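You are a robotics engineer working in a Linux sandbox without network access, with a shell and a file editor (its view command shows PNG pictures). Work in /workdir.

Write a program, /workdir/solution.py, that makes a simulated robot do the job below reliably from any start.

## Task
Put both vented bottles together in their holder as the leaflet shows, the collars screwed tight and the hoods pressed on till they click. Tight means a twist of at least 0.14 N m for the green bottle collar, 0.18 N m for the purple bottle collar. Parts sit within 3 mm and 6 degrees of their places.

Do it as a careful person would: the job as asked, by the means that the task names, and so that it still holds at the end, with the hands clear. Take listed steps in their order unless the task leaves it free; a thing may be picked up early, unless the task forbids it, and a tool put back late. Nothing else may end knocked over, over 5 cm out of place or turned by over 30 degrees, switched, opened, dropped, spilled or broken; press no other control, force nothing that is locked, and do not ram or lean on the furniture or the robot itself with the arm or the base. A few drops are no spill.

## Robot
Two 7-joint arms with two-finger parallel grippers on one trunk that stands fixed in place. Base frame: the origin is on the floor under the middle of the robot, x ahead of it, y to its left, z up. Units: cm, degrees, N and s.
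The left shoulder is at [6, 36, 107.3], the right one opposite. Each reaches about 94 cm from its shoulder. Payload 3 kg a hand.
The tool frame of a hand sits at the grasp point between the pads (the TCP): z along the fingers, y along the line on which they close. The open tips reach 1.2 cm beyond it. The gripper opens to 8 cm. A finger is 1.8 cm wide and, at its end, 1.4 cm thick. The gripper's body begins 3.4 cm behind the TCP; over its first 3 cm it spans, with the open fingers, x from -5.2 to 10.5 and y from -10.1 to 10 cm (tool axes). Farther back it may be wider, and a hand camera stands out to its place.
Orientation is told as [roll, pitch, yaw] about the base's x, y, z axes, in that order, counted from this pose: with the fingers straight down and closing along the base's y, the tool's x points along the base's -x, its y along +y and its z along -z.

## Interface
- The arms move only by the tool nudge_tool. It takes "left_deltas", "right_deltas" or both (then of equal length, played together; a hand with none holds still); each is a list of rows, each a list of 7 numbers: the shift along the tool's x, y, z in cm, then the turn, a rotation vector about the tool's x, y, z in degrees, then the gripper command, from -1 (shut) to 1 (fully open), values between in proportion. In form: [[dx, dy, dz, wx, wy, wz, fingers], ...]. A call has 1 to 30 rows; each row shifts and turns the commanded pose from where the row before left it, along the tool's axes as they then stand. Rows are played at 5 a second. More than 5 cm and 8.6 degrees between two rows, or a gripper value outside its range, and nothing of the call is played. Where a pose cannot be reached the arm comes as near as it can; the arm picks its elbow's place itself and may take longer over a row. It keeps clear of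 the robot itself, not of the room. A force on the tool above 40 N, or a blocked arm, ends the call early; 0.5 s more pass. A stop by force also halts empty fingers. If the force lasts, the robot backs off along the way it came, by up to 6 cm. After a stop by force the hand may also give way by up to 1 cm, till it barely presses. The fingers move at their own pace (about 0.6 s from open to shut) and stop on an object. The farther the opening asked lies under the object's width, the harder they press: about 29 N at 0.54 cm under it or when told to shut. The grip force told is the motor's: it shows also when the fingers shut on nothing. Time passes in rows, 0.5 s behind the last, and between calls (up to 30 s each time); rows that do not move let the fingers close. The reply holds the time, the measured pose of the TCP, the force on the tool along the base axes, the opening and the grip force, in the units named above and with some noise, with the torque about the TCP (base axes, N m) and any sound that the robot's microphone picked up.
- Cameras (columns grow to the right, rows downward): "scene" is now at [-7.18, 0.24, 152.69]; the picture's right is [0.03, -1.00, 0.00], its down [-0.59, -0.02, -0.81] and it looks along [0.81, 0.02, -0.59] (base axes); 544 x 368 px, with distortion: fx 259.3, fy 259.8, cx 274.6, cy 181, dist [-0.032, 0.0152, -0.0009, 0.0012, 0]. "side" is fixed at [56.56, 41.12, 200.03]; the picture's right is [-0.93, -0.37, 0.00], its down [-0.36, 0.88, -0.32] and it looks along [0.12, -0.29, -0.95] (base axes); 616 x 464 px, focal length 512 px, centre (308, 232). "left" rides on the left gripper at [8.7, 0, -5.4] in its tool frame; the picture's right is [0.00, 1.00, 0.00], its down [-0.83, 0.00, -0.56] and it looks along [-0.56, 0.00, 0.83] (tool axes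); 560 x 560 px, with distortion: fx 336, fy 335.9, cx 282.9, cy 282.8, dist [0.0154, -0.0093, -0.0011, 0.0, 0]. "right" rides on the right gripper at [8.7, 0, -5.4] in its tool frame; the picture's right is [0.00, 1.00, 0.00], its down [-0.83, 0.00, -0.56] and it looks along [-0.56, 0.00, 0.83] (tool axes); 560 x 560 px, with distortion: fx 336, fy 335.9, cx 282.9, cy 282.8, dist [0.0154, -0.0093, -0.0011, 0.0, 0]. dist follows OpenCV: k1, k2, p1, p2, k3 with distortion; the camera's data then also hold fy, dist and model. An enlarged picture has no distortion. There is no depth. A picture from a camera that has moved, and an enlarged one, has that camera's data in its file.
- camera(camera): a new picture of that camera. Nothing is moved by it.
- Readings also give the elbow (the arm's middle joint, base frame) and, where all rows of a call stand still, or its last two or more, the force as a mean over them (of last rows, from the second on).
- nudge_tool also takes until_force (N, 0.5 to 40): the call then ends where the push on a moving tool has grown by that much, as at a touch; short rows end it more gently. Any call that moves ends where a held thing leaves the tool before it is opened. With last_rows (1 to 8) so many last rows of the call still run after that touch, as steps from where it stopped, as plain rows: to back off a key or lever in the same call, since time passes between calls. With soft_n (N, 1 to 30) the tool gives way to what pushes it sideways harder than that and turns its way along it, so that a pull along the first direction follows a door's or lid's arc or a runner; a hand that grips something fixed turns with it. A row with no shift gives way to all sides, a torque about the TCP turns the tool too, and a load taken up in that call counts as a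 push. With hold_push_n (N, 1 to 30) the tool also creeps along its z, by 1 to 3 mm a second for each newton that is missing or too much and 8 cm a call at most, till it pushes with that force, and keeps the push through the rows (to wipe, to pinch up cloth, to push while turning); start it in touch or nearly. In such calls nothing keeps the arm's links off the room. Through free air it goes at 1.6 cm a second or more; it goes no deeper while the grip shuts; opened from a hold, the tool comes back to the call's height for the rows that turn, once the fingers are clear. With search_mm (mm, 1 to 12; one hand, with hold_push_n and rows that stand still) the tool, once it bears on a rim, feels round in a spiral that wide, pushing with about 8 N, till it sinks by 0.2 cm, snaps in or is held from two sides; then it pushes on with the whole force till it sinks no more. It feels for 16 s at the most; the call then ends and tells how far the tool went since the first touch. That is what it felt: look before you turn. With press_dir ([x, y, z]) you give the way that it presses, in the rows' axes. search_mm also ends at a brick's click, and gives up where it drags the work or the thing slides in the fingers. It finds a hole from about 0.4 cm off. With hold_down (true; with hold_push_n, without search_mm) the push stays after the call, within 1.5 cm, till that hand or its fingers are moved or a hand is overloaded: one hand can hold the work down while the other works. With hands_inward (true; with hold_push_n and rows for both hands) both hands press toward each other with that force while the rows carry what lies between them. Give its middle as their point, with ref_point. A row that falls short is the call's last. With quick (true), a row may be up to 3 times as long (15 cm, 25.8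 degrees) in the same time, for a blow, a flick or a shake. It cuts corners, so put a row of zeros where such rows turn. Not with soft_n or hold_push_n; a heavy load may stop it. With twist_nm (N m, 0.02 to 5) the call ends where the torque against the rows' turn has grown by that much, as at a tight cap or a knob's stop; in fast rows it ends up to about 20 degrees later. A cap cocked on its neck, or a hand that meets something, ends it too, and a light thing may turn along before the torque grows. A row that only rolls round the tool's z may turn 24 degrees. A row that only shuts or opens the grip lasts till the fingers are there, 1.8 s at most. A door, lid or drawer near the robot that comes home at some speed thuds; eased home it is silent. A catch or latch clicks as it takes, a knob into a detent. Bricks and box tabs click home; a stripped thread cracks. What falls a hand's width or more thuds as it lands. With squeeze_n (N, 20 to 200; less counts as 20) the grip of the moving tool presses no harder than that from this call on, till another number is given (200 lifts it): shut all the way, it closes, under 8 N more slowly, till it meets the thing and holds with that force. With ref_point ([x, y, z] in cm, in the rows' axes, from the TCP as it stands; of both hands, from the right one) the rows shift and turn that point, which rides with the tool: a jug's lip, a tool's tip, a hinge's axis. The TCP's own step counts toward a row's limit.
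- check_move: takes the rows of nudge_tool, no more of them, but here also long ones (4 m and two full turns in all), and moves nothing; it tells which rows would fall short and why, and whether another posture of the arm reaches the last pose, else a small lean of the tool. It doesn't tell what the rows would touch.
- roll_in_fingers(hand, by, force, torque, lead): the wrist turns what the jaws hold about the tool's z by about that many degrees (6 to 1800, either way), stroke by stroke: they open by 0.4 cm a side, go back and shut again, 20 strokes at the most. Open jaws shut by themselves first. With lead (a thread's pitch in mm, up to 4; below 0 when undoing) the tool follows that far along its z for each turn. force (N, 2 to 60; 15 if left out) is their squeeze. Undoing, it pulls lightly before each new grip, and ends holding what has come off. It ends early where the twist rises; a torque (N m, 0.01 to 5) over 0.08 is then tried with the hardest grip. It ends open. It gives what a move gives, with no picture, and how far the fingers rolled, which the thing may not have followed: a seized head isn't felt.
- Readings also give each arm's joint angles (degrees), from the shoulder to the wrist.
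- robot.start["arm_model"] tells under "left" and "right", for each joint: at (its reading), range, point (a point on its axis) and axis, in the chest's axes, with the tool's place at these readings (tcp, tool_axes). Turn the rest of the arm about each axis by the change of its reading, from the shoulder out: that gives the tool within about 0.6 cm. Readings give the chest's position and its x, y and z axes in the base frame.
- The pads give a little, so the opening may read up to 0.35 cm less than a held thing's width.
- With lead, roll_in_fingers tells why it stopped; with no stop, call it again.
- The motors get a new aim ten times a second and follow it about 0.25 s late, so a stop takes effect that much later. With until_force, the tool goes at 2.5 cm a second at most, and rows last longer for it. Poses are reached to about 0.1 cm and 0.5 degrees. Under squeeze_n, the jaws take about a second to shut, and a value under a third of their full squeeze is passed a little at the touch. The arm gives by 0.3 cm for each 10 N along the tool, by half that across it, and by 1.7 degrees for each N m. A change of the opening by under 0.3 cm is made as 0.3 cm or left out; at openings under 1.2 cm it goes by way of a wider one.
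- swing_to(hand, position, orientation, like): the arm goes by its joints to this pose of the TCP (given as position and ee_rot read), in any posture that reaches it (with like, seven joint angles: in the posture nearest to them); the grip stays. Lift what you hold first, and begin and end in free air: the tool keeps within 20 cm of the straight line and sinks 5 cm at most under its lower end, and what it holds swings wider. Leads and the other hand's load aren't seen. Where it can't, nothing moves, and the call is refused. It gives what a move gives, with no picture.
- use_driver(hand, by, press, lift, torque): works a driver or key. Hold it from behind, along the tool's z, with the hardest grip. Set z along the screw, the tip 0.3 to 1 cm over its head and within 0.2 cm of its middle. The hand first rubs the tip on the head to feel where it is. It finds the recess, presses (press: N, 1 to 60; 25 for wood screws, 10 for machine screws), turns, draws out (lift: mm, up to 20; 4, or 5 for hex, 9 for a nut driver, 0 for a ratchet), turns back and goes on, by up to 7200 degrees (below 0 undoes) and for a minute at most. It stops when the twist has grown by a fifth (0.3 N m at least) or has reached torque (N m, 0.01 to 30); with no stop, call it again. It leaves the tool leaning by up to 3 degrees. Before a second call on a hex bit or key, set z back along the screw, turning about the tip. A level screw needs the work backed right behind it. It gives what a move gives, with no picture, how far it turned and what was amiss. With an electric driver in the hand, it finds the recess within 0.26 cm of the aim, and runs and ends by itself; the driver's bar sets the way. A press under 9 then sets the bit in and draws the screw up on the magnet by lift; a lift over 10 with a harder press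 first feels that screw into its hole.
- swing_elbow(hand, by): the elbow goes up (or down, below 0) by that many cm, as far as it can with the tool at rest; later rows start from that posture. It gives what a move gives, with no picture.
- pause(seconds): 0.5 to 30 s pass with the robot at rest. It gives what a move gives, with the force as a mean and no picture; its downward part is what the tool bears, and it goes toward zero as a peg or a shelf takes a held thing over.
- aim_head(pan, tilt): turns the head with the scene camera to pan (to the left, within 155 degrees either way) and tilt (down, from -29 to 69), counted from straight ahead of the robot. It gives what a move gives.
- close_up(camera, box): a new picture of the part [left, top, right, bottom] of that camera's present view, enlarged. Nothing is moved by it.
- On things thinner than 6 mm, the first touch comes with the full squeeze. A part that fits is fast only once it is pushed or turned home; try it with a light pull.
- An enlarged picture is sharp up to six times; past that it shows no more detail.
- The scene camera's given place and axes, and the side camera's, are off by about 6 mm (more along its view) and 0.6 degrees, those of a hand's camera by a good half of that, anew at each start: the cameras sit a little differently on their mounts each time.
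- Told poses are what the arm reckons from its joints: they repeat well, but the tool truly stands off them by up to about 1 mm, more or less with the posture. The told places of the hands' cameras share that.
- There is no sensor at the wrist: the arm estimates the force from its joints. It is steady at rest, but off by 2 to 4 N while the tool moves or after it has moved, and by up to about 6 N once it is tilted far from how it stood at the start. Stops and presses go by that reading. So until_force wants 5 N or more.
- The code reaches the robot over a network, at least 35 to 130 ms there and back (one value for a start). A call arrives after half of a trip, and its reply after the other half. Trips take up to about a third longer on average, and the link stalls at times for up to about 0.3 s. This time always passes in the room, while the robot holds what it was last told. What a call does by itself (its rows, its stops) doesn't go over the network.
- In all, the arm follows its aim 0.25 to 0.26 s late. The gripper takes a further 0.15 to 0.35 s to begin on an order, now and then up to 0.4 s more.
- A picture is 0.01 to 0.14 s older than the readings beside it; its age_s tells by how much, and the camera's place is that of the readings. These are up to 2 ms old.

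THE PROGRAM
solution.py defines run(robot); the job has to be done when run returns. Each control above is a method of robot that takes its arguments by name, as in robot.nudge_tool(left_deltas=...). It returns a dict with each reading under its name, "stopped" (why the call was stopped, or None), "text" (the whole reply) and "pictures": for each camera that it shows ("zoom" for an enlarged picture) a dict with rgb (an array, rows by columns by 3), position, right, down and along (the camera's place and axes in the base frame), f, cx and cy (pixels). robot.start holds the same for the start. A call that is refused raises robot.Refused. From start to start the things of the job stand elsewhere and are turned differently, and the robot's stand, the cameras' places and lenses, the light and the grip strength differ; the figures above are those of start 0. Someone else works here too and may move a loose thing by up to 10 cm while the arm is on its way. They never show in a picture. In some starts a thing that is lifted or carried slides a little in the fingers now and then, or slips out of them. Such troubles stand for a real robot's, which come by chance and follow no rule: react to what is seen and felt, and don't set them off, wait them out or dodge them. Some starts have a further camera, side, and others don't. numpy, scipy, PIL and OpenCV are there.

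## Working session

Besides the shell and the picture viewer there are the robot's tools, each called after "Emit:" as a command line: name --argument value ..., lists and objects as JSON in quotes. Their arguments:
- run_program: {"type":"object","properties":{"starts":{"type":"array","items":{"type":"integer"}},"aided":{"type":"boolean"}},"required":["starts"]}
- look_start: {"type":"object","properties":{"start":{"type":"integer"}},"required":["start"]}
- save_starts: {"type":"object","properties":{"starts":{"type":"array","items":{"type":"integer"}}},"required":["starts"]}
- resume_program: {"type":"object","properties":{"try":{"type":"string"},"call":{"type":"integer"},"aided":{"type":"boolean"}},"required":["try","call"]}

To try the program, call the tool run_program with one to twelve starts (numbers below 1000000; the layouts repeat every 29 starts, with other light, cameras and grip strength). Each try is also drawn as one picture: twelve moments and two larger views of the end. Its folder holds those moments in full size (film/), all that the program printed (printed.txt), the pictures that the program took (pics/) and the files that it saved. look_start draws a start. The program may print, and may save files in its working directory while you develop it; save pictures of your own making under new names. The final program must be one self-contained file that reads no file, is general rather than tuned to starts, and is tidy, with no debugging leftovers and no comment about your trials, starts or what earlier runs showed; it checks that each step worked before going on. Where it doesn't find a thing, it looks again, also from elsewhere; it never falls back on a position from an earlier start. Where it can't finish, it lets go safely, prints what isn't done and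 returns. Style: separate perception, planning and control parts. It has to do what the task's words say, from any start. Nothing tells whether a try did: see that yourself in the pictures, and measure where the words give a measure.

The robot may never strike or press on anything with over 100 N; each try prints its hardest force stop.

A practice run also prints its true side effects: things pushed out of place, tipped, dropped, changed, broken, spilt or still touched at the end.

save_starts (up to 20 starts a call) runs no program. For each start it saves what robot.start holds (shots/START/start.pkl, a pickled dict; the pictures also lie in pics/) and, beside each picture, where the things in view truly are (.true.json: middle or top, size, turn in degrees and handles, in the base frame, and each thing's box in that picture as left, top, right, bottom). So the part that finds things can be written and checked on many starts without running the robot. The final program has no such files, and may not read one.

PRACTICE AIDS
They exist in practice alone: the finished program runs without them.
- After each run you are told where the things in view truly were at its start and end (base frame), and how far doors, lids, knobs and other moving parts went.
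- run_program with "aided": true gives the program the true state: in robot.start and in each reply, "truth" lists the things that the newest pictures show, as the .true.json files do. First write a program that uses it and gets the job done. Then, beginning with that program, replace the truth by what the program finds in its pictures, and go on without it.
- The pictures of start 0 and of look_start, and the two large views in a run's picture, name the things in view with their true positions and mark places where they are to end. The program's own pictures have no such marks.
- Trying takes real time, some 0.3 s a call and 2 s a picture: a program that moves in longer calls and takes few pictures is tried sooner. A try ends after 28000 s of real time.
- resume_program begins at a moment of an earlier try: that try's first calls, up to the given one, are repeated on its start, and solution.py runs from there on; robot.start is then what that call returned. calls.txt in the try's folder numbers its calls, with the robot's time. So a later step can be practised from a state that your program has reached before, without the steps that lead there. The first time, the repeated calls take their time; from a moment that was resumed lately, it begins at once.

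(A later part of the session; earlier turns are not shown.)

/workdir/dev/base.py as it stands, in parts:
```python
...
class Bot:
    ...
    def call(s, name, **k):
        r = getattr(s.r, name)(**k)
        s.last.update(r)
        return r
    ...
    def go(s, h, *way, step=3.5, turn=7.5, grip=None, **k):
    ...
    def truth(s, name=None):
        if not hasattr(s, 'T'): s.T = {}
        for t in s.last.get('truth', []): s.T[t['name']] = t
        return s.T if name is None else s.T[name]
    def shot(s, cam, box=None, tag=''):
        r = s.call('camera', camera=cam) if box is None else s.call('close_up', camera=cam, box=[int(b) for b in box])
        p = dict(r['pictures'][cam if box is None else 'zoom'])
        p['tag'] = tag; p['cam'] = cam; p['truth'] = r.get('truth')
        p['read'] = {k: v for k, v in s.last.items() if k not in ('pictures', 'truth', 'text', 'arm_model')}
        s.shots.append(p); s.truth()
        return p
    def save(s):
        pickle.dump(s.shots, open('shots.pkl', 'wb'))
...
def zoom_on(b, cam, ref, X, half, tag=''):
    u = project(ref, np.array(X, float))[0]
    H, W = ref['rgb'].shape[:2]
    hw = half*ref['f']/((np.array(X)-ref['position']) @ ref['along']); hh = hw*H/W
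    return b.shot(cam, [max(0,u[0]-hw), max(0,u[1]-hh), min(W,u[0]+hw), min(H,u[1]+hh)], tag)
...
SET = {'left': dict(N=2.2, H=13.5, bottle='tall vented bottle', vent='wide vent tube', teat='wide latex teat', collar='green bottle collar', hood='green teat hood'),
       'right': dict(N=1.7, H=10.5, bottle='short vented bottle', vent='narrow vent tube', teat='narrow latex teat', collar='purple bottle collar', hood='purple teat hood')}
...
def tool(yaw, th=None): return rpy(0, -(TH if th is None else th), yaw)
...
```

View /workdir/runs/016_start1/film.png

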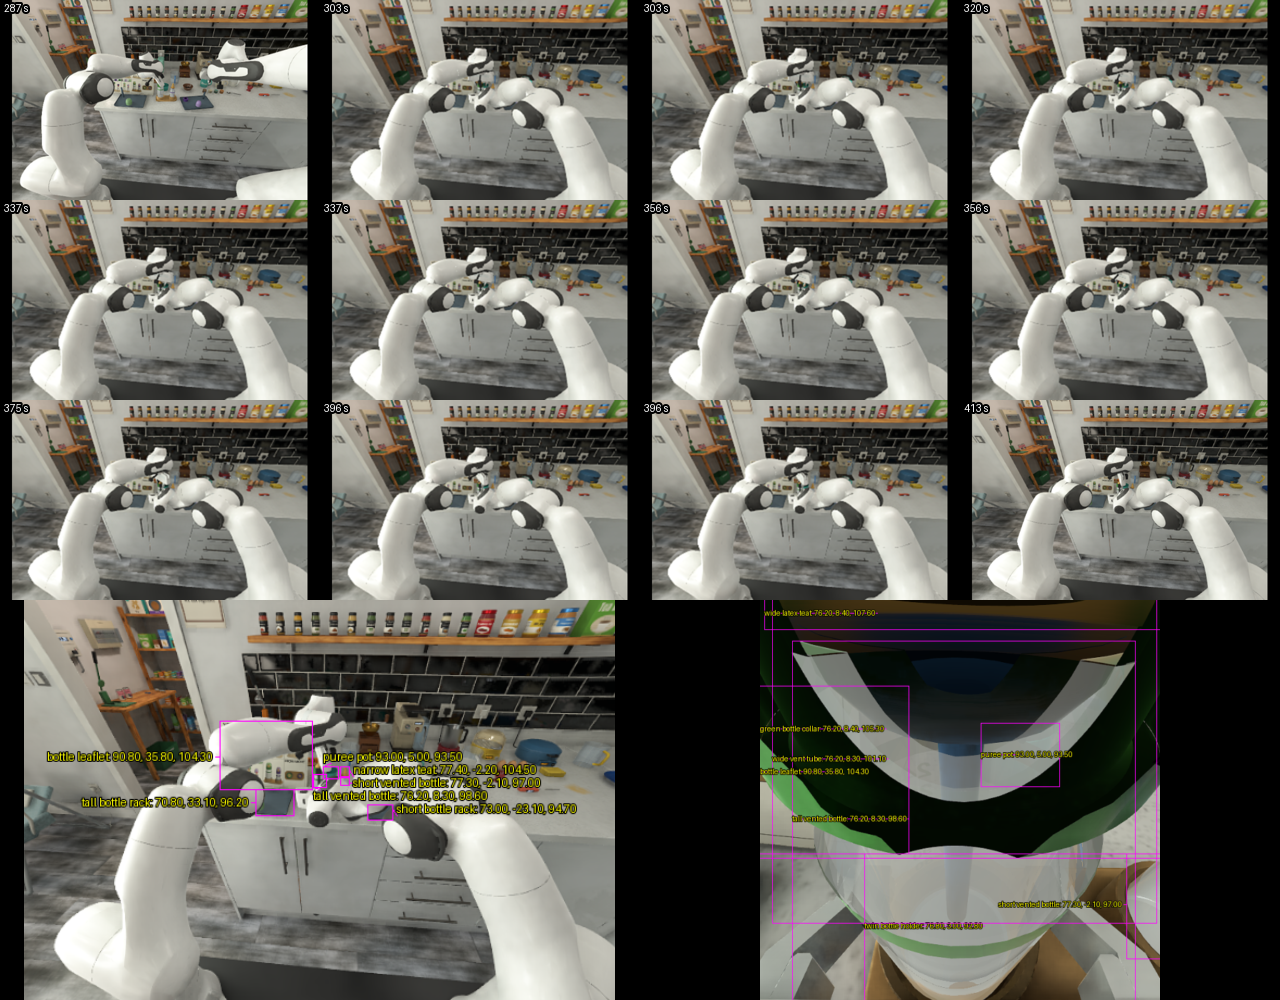

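```bash
cd /workdir; ls; ls dev runs shots; cat dev/base.py
```

```text
dev
pics
runs
shots
solution.py
start0
dev:
base.py
e1.py
e10.py
e11.py
e2.py
e3.py
e4.py
e5.py
e6.py
e7.py
e8.py
e9.py
out
p.sh
rect.py
sheet.py

runs:
002_start0
003_start0
004_start1
005_start1
006_start1
007_start1
008_start1
009_start1
010_start1
011_start1
012_start1
013_start1
014_start1
015_start1
016_start1

shots:
0
1
10
11
12
13
14
2
3
4
5
6
7
8
9
import numpy as np, cv2, pickle, time
from scipy.spatial.transform import Rotation as Rot
np.set_printoptions(precision=2, suppress=True, linewidth=160)
R0 = np.diag([-1., 1., -1.])
def rpy(r=0, p=0, y=0):
    return Rot.from_euler('xyz', [r, p, y], degrees=True).as_matrix() @ R0
class Bot:
    def __init__(s, robot):
        s.r = robot; s.last = dict(robot.start); s.grip = {'left': 1., 'right': 1.}
        for h in s.grip:
            w = s.last[h+'_grip_width']
            s.grip[h] = -1. if s.last[h+'_gripper_force'] > 3 else min(1, w/4-1)
        s.shots = []; s.cmd = {h: s.pose(h) for h in s.grip}
    def sync(s, h): s.cmd[h] = s.pose(h)
    def call(s, name, **k):
        r = getattr(s.r, name)(**k)
        s.last.update(r)
        return r
    def pose(s, h):
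        return np.array(s.last[h+'_position'], float), rpy(*s.last[h+'_ee_rot'])
    def rows(s, h, way, step=3.5, turn=7.5, grip=None):
        p, R = s.cmd[h]; g = s.grip[h] if grip is None else grip
        out = []
        for q, Q in way:
            q = np.array(q, float); Q = R if Q is None else Q
            w = Rot.from_matrix(R.T @ Q).as_rotvec()
            n = max(1, int(np.ceil(max(np.linalg.norm(q-p)/step, np.degrees(np.linalg.norm(w))/turn))))
            d = (q-p)/n
            for i in range(n):
                out.append([*(R.T @ d), *np.degrees(w/n), g])
                R = R @ Rot.from_rotvec(w/n).as_matrix()
            p = q
        s.cmd[h] = (p, R)
        return [[float(v) for v in r] for r in out]
    def go(s, h, *way, step=3.5, turn=7.5, grip=None, **k):
        if grip is not None: s.grip[h] = grip
        rows = s.rows(h, way, step, turn)
        for i in range(0, len(rows), 30):
            r = s.call('nudge_tool', **{h+'_deltas': rows[i:i+30]}, **k)
            if r['stopped']:
                print('  stopped:', r['stopped'][:110])
                p, R = s.pose(h)
                if 'until_force' in k: s.cmd[h] = (np.array([*s.cmd[h][0][:2], p[2]]), s.cmd[h][1])
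                else: s.sync(h)
                break
        s.notes(r)
        if 'out of reach' in r['text']: s.save(); raise RuntimeError('reach')
        return r
    def settle(s, h, p, R, tol=0.06):
        for i in range(4):
            if i == 0: s.call('nudge_tool', **{h+'_deltas': [[0,0,0,0,0,0,s.grip[h]]]})
            q, Q = s.pose(h); e = p-q; w = Rot.from_matrix(R @ Q.T).as_rotvec()
            pass
            if np.linalg.norm(e) < tol and np.degrees(np.linalg.norm(w)) < 0.4: break
            c, C = s.cmd[h]
            s.go(h, (c+e*0.9, Rot.from_rotvec(w*0.7).as_matrix() @ C))
    def notes(s, r):
        for l in r['text'].split('\n'):
            if l and not l.startswith(('left_', 'right_', 'time_s', 'chest', 'head', 'left joints', 'right joints', 'stopped', 'stops so far')): print('   >', l[:300])
    def fingers(s, h, width, **k):
        s.grip[h] = float(np.clip(width/4-1, -1, 1))
        return s.call('nudge_tool', **{h+'_deltas': [[0,0,0,0,0,0,s.grip[h]]]*k.pop('n',1)}, **k)
    def st(s, h, tag=''):
        L = s.last
        print(tag, 't', L['time_s'], h, L[h+'_position'], L[h+'_ee_rot'], 'F', L[h+'_wrist_force'], 'T', L[h+'_ft_torque'], 'w', L[h+'_grip_width'], L[h+'_gripper_force'])
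    def truth(s, name=None):
        if not hasattr(s, 'T'): s.T = {}
        for t in s.last.get('truth', []): s.T[t['name']] = t
        return s.T if name is None else s.T[name]
    def shot(s, cam, box=None, tag=''):
        r = s.call('camera', camera=cam) if box is None else s.call('close_up', camera=cam, box=[int(b) for b in box])
        p = dict(r['pictures'][cam if box is None else 'zoom'])
        p['tag'] = tag; p['cam'] = cam; p['truth'] = r.get('truth')
        p['read'] = {k: v for k, v in s.last.items() if k not in ('pictures', 'truth', 'text', 'arm_model')}
        s.shots.append(p); s.truth()
        return p
    def save(s):
        pickle.dump(s.shots, open('shots.pkl', 'wb'))
def project(p, X):
    d = np.atleast_2d(X) - p['position']
    z = d @ p['along']
    return np.stack([p['cx'] + p['f']*(d @ p['right'])/z, p['cy'] + p.get('fy', p['f'])*(d @ p['down'])/z], -1)
def zoom_on(b, cam, ref, X, half, tag=''):
    u = project(ref, np.array(X, float))[0]
    H, W = ref['rgb'].shape[:2]
    hw = half*ref['f']/((np.array(X)-ref['position']) @ ref['along']); hh = hw*H/W
    return b.shot(cam, [max(0,u[0]-hw), max(0,u[1]-hh), min(W,u[0]+hw), min(H,u[1]+hh)], tag)
def tt(b, *names):
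    b.call('camera', camera='scene'); b.truth()
    for n in names:
        t = b.T[n]; print('   T', n, t['centre'], 'yaw', t['yaw'], 'tilt', t['tilt'], t['foot_top_z'])
def cups(b):
    t = b.truth('twin bottle holder'); a = np.radians(t['yaw']); u = np.array([np.cos(a), np.sin(a)])
    return np.array(t['centre'][:2]) - 5.17*u, np.array(t['centre'][:2]) + 5.17*u, t['yaw']+90

SET = {'left': dict(N=2.2, H=13.5, bottle='tall vented bottle', vent='wide vent tube', teat='wide latex teat', collar='green bottle collar', hood='green teat hood'),
       'right': dict(N=1.7, H=10.5, bottle='short vented bottle', vent='narrow vent tube', teat='narrow latex teat', collar='purple bottle collar', hood='purple teat hood')}
HOME = {'left': [62, 30, 118], 'right': [62, -28, 118]}
def look(b, h, name):
    b.shot(h); return b.truth(name)

TH = 25
def tool(yaw, th=None): return rpy(0, -(TH if th is None else th), yaw)
def tcp(pad, R): return np.array(pad, float) - 0.3*R[:,2]
def pick(b, h, name, hz, width, yaw=0, up=113, squeeze=20, th=None, to=0):
    t = b.truth(name); c = t['centre']; z = t['foot_top_z'][0] + hz; R = tool(yaw, th)
    b.go(h, (tcp([c[0], c[1], max(up, z+5)], R), R), grip=min(1,(width+1.1)/4-1))
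    t = look(b, h, name); c = t['centre']
    b.go(h, (tcp([c[0], c[1], z], R), R), step=2)
    b.settle(h, tcp([c[0], c[1], z], R), R); b.fingers(h, to, squeeze_n=squeeze); b.st(h, 'grip')
    b.go(h, (tcp([c[0], c[1], up], R), R), step=2)
    t = look(b, h, name); p = b.pose(h)[0]
    off = np.array([*t['centre'][:2], t['foot_top_z'][0]]) - p
    print('   off', off-0.3*R[:,2], 'tilt', t['tilt'])
    assert abs(off[2]+hz) < 1.5
    return off
def place(b, h, name, off, xy, foot, yaw=0, up=113, above=2.0, force=7, over=0.5, th=None):
    R = tool(yaw, th); R1 = b.cmd[h][1]
    off = R @ R1.T @ off
    q = np.array([*xy, foot]) - off
    b.go(h, ([*q[:2], max(up, q[2]+above)], R)); b.go(h, (q+[0,0,above], R), step=1.5); b.settle(h, q+[0,0,above], R)
    b.shot(h, tag='over')
    b.go(h, (b.cmd[h][0]-[0,0,over+above], None), step=0.3, until_force=force); b.st(h, 'down'); print('   short', b.pose(h)[0][2]-q[2])
    t = look(b, h, name); print('   T', t['centre'], t['tilt'], t['yaw'], t['foot_top_z'])
def release(b, h, name, width, up=116):
    b.fingers(h, width+1.4, n=2)
    p, R = b.cmd[h]
    b.go(h, ([*p[:2], up], R))
    t = look(b, h, name); print('   released', name, t['centre'], t['tilt'], t['yaw'], t['foot_top_z'])
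def home(b, h):
    b.go(h, (HOME[h], tool(0)))
def spin_rows(b, h, deg, n, still=0, dz=0.):
    R = b.cmd[h][1]; u = R.T @ np.array([0,0,-1.])
    return [[*map(float, u*dz/n), *map(float, u*deg/n), b.grip[h]]]*n + [[0,0,0,0,0,0,b.grip[h]]]*still, [float(v) for v in u]
def spin(b, h, deg, n, still=0, dz=0., **k):
    rows, u = spin_rows(b, h, deg, n, still, dz)
    if 'hold_push_n' in k: k['press_dir'] = u
    r = b.call('nudge_tool', **{h+'_deltas': rows}, ref_point=[0,0,0.3], **k); b.notes(r)
    if r['stopped']: print('  stopped:', r['stopped'][:150])
    b.sync(h); return r
def tv(b, h, *names):
    b.shot('side'); b.truth()
    print('   T', ' | '.join('%s %s y%g t%g %s' % (n.split()[-1], b.T[n]['centre'][:2], b.T[n]['yaw'], b.T[n]['tilt'], b.T[n]['foot_top_z'][0]) for n in names))
```

View /workdir/start0/pics/000_scene.png

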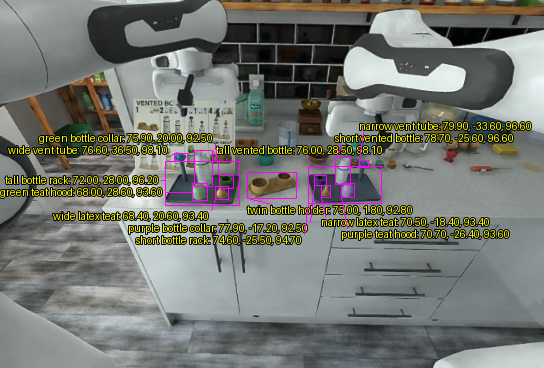

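```bash
cd /workdir; cat dev/sheet.py; python -c "
import pickle
S=pickle.load(open('runs/003_start0/shots.pkl','rb'))
for i,s in enumerate(S): print(i,s['cam'],s['tag'],s['rgb'].shape,round(s['f']),[round(v,1) for v in s['position']])
print(S[0].keys())
s=pickle.load(open('shots/0/start.pkl','rb'))
print(s.keys()); print({k:v for k,v in s['pictures']['left'].items() if k!='rgb'}); print({k:v for k,v in s['pictures']['scene'].items() if k!='rgb'})
print(s['arm_model'])
"; cat shots/0/pics/000_scene.true.json | head -c 1500
```

```text
import sys, pickle, numpy as np, cv2, glob
def sheet(ims, n, size=None):
    H = max(i.shape[0] for i in ims); W = max(i.shape[1] for i in ims)
    if size: W = H = size
    out = []
    for im in ims:
        if size:
            k = size/max(im.shape[:2]); im = cv2.resize(im, None, fx=k, fy=k, interpolation=cv2.INTER_AREA)
        o = np.zeros((H, W, 3), np.uint8); o[:im.shape[0], :im.shape[1]] = im[:H,:W]; out.append(o)
    while len(out) % n: out.append(np.zeros_like(out[0]))
    return np.vstack([np.hstack(out[k:k+n]) for k in range(0, len(out), n)])
if __name__ == '__main__':
    run = sys.argv[1]; n = int(sys.argv[2]); size = int(sys.argv[3])
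    S = pickle.load(open(glob.glob(f'/workdir/runs/{run}*/shots.pkl')[0], 'rb'))
    idx = [int(a) for a in sys.argv[4:]] or range(len(S))
    ims = []
    for i in idx:
        im = S[i]['rgb'].copy()
        if S[i]['cam'] in ('left', 'right'): im = im[::-1, ::-1].copy()
        cv2.putText(im, f"{i} {S[i]['tag']}", (5, 22), 0, 0.7, (255, 0, 0), 2); ims.append(im)
    cv2.imwrite('/workdir/dev/out/s.png', sheet(ims, n, size)[:, :, ::-1])
0 left  (560, 560, 3) 336 [np.float64(49.8), np.float64(27.0), np.float64(109.5)]
1 left tall vented bottle (560, 560, 3) 1002 [np.float64(49.8), np.float64(27.0), np.float64(109.4)]
2 left wide vent tube (560, 560, 3) 1929 [np.float64(49.8), np.float64(27.0), np.float64(109.4)]
3 left wide latex teat (560, 560, 3) 1627 [np.float64(49.8), np.float64(27.0), np.float64(109.4)]
4 left green bottle collar (560, 560, 3) 2118 [np.float64(49.8), np.float64(27.0), np.float64(109.4)]
5 left green teat hood (560, 560, 3) 1583 [np.float64(49.8), np.float64(27.0), np.float64(109.4)]
6 right  (560, 560, 3) 336 [np.float64(51.9), np.float64(-24.9), np.float64(107.4)]
7 right short vented bottle (560, 560, 3) 1155 [np.float64(51.8), np.float64(-24.9), np.float64(107.4)]
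8 right narrow vent tube (560, 560, 3) 2030 [np.float64(51.8), np.float64(-24.9), np.float64(107.4)]
9 right narrow latex teat (560, 560, 3) 1572 [np.float64(51.9), np.float64(-24.9), np.float64(107.4)]
10 right purple bottle collar (560, 560, 3) 2073 [np.float64(51.9), np.float64(-25.0), np.float64(107.4)]
11 right purple teat hood (560, 560, 3) 1569 [np.float64(51.9), np.float64(-25.0), np.float64(107.4)]
12 right  (560, 560, 3) 336 [np.float64(61.3), np.float64(2.0), np.float64(113.5)]
13 right holder (560, 560, 3) 633 [np.float64(61.3), np.float64(2.0), np.float64(113.4)]
14 scene  (368, 544, 3) 259 [np.float64(-7.2), np.float64(0.2), np.float64(152.7)]
15 scene hand (371, 544, 3) 953 [np.float64(-7.2), np.float64(0.2), np.float64(152.7)]
16 scene hand (371, 544, 3) 953 [np.float64(-7.2), np.float64(0.2), np.float64(152.7)]
17 left  (560, 560, 3) 336 [np.float64(60.0), np.float64(33.6), np.float64(112.8)]
18 left  (560, 560, 3) 336 [np.float64(60.0), np.float64(33.6), np.float64(112.9)]
19 left  (560, 560, 3) 336 [np.float64(60.0), np.float64(33.6), np.float64(112.9)]
20 right  (560, 560, 3) 336 [np.float64(51.3), np.float64(-8.1), np.float64(123.3)]
21 scene hand (371, 544, 3) 953 [np.float64(-7.2), np.float64(0.2), np.float64(152.7)]
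dict_keys(['position', 'right', 'down', 'along', 'f', 'cx', 'cy', 'fy', 'dist', 'model', 'age_s', 'rgb', 'tag', 'cam', 'truth', 'read'])
dict_keys(['stopped', 'text', 'time_s', 'left_position', 'left_ee_rot', 'left_wrist_force', 'left_ft_torque', 'left_grip_width', 'left_gripper_force', 'left_joint angles', 'left_elbow', 'right_position', 'right_ee_rot', 'right_wrist_force', 'right_ft_torque', 'right_grip_width', 'right_gripper_force', 'right_joint angles', 'right_elbow', 'chest position', 'chest axes', 'head pan, tilt', 'pictures', 'arm_model'])
{'position': array([ 48.32,  19.93, 133.27]), 'right': array([3.5e-03, 1.0e+00, 5.0e-04]), 'down': array([ 0.8266, -0.0032,  0.5628]), 'along': array([ 0.5628, -0.0015, -0.8267]), 'f': 336.0, 'cx': 282.9, 'cy': 282.8, 'fy': 335.9, 'dist': array([ 0.0154, -0.0093, -0.0011,  0.    ,  0.    ]), 'model': 'radial', 'age_s': 0.041}
{'position': array([ -7.18,   0.24, 152.69]), 'right': array([ 0.0258, -0.9997,  0.    ]), 'down': array([-0.5883, -0.0152, -0.8085]), 'along': array([ 0.8082,  0.0208, -0.5885]), 'f': 259.3, 'cx': 274.6, 'cy': 181.0, 'fy': 259.8, 'dist': array([-0.032 ,  0.0152, -0.0009,  0.0012,  0.    ]), 'model': 'radial', 'age_s': 0.029}
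{'left': {'at': [10.74, -3.22, 6.49, 91.69, 0.38, 91.46, 17.1], 'range': [[-164.0, 164.0], [-99.0, 99.0], [-164.0, 164.0], [6.0, 174.0], [-164.0, 164.0], [-33.0, 179.0], [-209.0, 119.0]], 'point': [[6.0, 36.0, 0.0], [6.0, 36.0, 0.0], [4.26, 36.33, 31.55], [12.12, 33.89, 32.01], [48.56, 22.53, 41.27], [48.56, 22.53, 41.27], [56.98, 19.92, 30.58]], 'axis': [[0.0, 0.0, -1.0], [0.1864, 0.9825, 0.0], [0.0552, -0.0105, -0.9984], [0.2961, 0.9551, 0.0064], [-0.9548, 0.2962, -0.0265], [0.2963, 0.9551, -0.0003], [-0.0008, 0.0006, 1.0]], 'slides': [False, False, False, False, False, False, False], 'tcp': [56.98, 19.91, 20.58], 'tool_axes': [[-1.0, 0.0024, -0.0008], [0.0024, 1.0, -0.0006], [0.0008, -0.0006, -1.0]]}, 'right': {'at': [6.48, -17.19, 10.11, 114.84, 2.99, 82.13, 15.71], 'range': [[-164.0, 164.0], [-99.0, 99.0], [-164.0, 164.0], [6.0, 174.0], [-164.0, 164.0], [-33.0, 179.0], [-209.0, 119.0]], 'point': [[6.0, -36.0, 0.0], [6.0, -36.0, 0.0], [-3.28, -37.05, 30.19], [4.27, -34.74, 32.59], [41.85, -23.71, 35.48], [41.85, -23.71, 35.48], [50.32, -21.32, 24.77]], 'axis': [[0.0, 0.0, 1.0], [-0.1128, 0.9936, 0.0], [-0.2937, -0.0333, 0.9553], [-0.2776, 0.9593, -0.0519], [0.9534, 0.2685, -0.1373], [-0.2711, 0.9626, -0.0002], [-0.0002, -0.0003, -1.0]], 'slides': [False, False, False, False, False, False, False], 'tcp': [50.32, -21.33, 14.77], 'tool_axes': [[-1.0, -0.0003, 0.0002], [-0.0003, 1.0, -0.0003], [-0.0002, -0.0003, -1.0]]}}
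{"time_s": 0.0, "things": [{"name": "twin bottle holder", "centre": [75.0, 1.8, 92.8], "size": [19.0, 8.4, 3.6], "yaw": -65.0, "tilt": 0, "foot_top_z": [91.0, 94.6], "box": [247, 172, 296, 198]}, {"name": "tall vented bottle", "centre": [76.0, 28.5, 98.1], "size": [5.6, 5.6, 13.5], "yaw": -91.0, "tilt": 0, "foot_top_z": [91.4, 104.9], "box": [194, 150, 212, 186]}, {"name": "wide vent tube", "centre": [76.6, 36.5, 98.1], "size": [4.4, 4.4, 11.6], "yaw": 179.0, "tilt": 0, "foot_top_z": [92.3, 103.9], "box": [174, 153, 187, 161]}, {"name": "wide latex teat", "centre": [68.4, 20.6, 93.4], "size": [4.4, 4.4, 4.0], "yaw": 179.0, "tilt": 0, "foot_top_z": [91.4, 95.4], "box": [215, 186, 228, 199]}, {"name": "short vented bottle", "centre": [78.7, -25.6, 96.6], "size": [4.6, 4.6, 10.5], "yaw": -85.0, "tilt": 0, "foot_top_z": [91.4, 101.9], "box": [335, 157, 350, 184]}, {"name": "narrow vent tube", "centre": [79.9, -33.6, 96.6], "size": [3.4, 3.4, 8.6], "yaw": -175.0, "tilt": 0, "foot_top_z": [92.3, 100.9], "box": [359, 160, 368, 167]}, {"name": "narrow latex teat", "centre": [70.5, -18.4, 93.4], "size": [3.4, 3.4, 4.0], "yaw": -175.0, "tilt": 0, "foot_top_z": [91.4, 95.4], "box": [321, 185, 330, 197]}, {"name": "green bottle collar", "centre": [75.9, 20.0, 92.5], "size": [5.4, 5.4, 2.2], "yaw": 179.0, "tilt": 0, "foot_top_z": [91.4, 93.6], "box": [219, 175, 233, 188]}, {"name": "green teat hood", "centre": [68.0, 28.6, 93.6], "size": [5.4, 5.4, 4.5], "yaw": 179.0, "tilt": 0, "foot_top
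```

View /workdir/shots/0/pics/000_left.png

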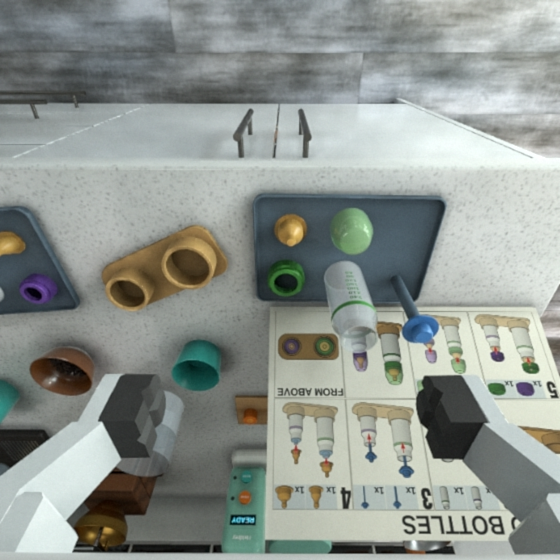

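```bash
cd /workdir; python dev/sheet.py 003 4 420 1 2 3 4 5 7 8 9 10 11 13 0
```

```text
(no output)
```

View /workdir/dev/out/s.png

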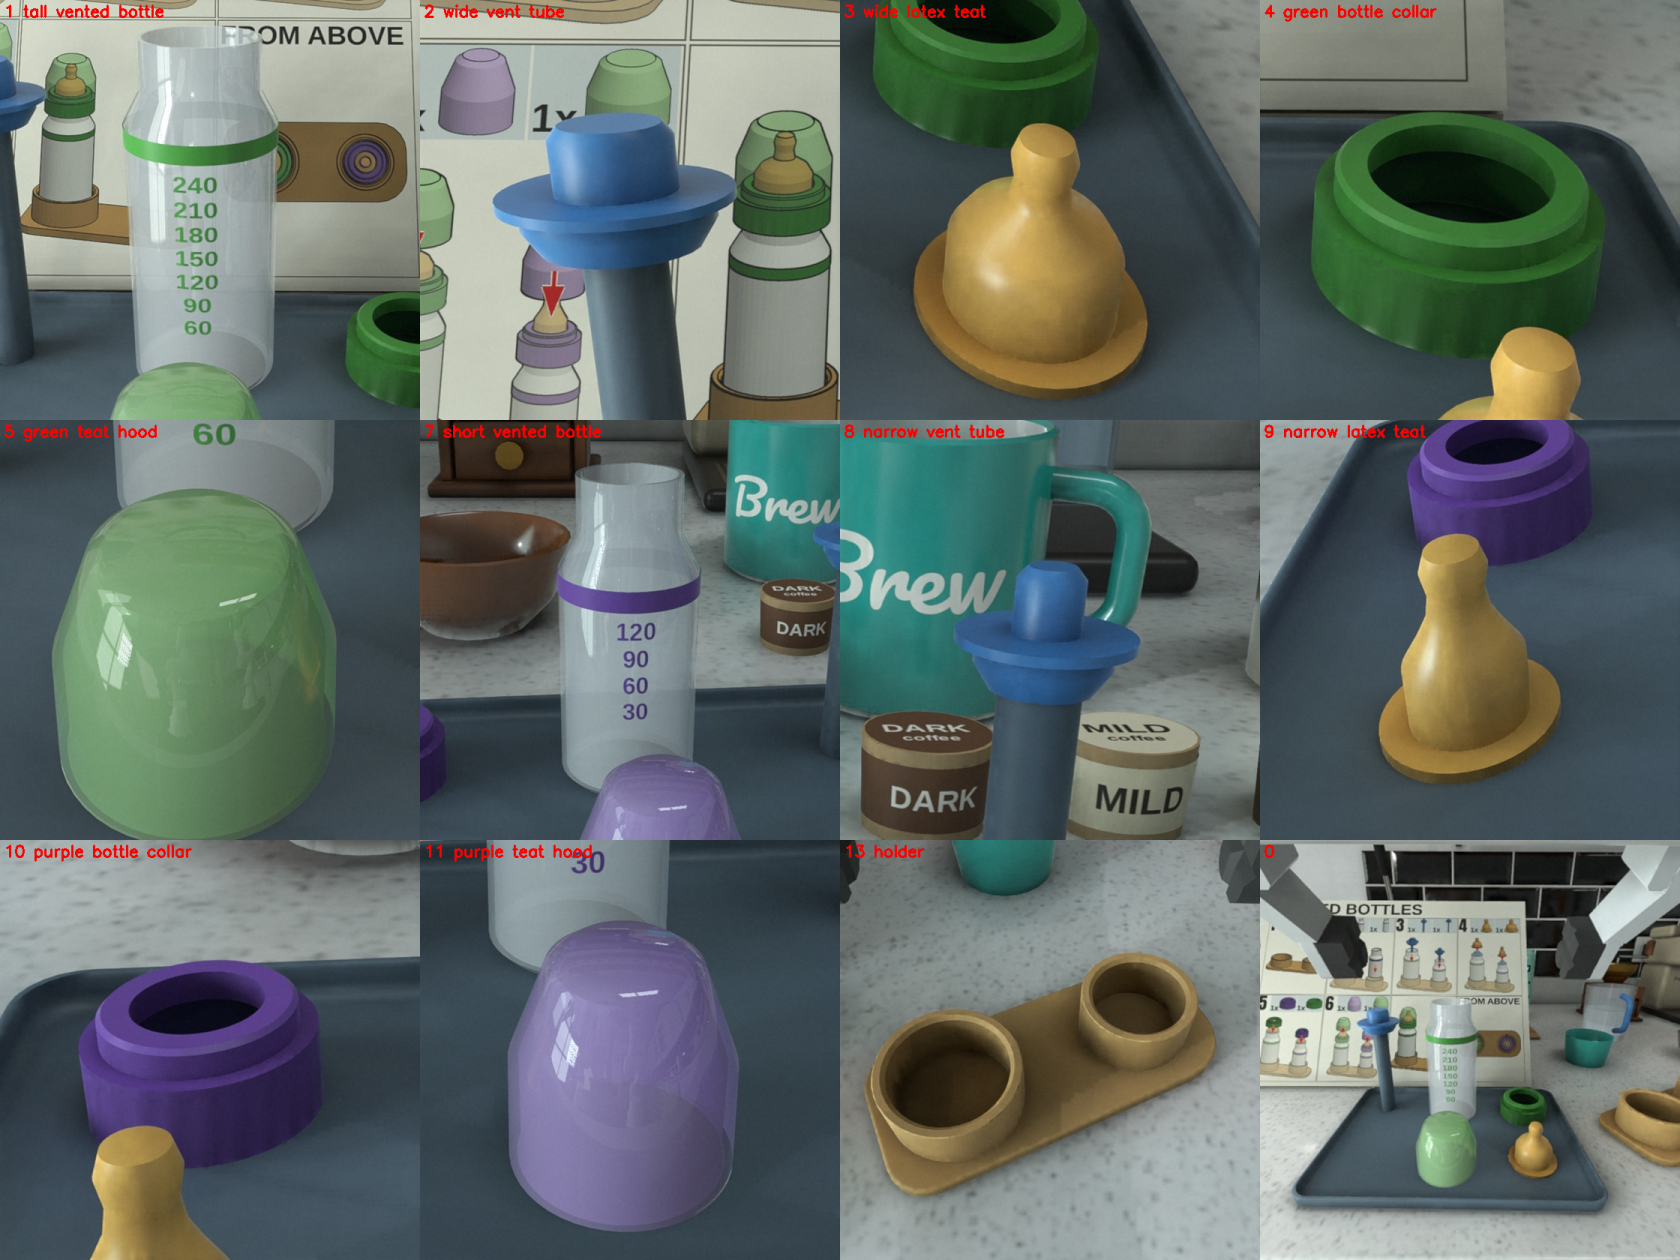

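```bash
cd /workdir; cat > dev/e12.py <<'EOF'

CAM = np.array([8.7, 0, -5.4]); AL = np.array([-0.5628, 0, 0.8266])
def view(b, h, T, yaw, lean, dist, roll=0):
    R = tool(yaw, lean) @ Rot.from_euler('x', roll, degrees=True).as_matrix()
    p = np.array(T) - dist*(R @ AL) - R @ CAM
    b.go(h, (p, R), step=4.5, turn=8)
    b.call('nudge_tool', **{h+'_deltas': [[0,0,0,0,0,0,1.]]})
    return b.shot(h, tag='v %d %d %d' % (yaw, lean, roll))
def run(robot):
    b = Bot(robot); b.truth()
    for c in ('left', 'right', 'scene'):
        p = dict(robot.start['pictures'][c]); p.update(tag='start', cam=c, truth=robot.start['truth'], read={k: v for k, v in b.last.items() if k not in ('pictures', 'truth', 'text', 'arm_model')}); b.shots.append(p)
    b.shot('side'); b.shots.pop()
    for h, rack, s in (('left', 'tall bottle rack', 1), ('right', 'short bottle rack', -1)):
        c = np.array(b.truth(rack)['centre']); T = [c[0], c[1]-s*5, 94]
        for yaw, lean, dist, roll in ((0, 0, 32, 0), (-55*s, 5, 32, 0), (-25*s, 28, 33, 0), (45*s, 20, 33, 0), (10*s, -15, 29, 0), (0, 5, 34, 20)):
            ref = view(b, h, T, yaw, lean, dist, roll)
            if lean in (28, -15):
                for k in ('bottle', 'vent', 'teat', 'collar', 'hood'):
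                    t = b.truth(SET[h][k]); X = np.array(t['centre']); half = 0.75*max(t['size'])
                    if k == 'vent': X[2] = t['foot_top_z'][1]-1.3; half = 3.2
                    zoom_on(b, h, ref, X, half, SET[h][k])
        c = np.array(b.truth('twin bottle holder')['centre'])
        ref = view(b, h, c, -25*s, 10, 30); zoom_on(b, h, ref, c, 11, 'holder')
        b.go(h, ([50, s*36, 120], tool(0, 10)))
    b.save()
EOF
cat dev/base.py dev/e12.py > solution.py
```

```text
(no output)
```

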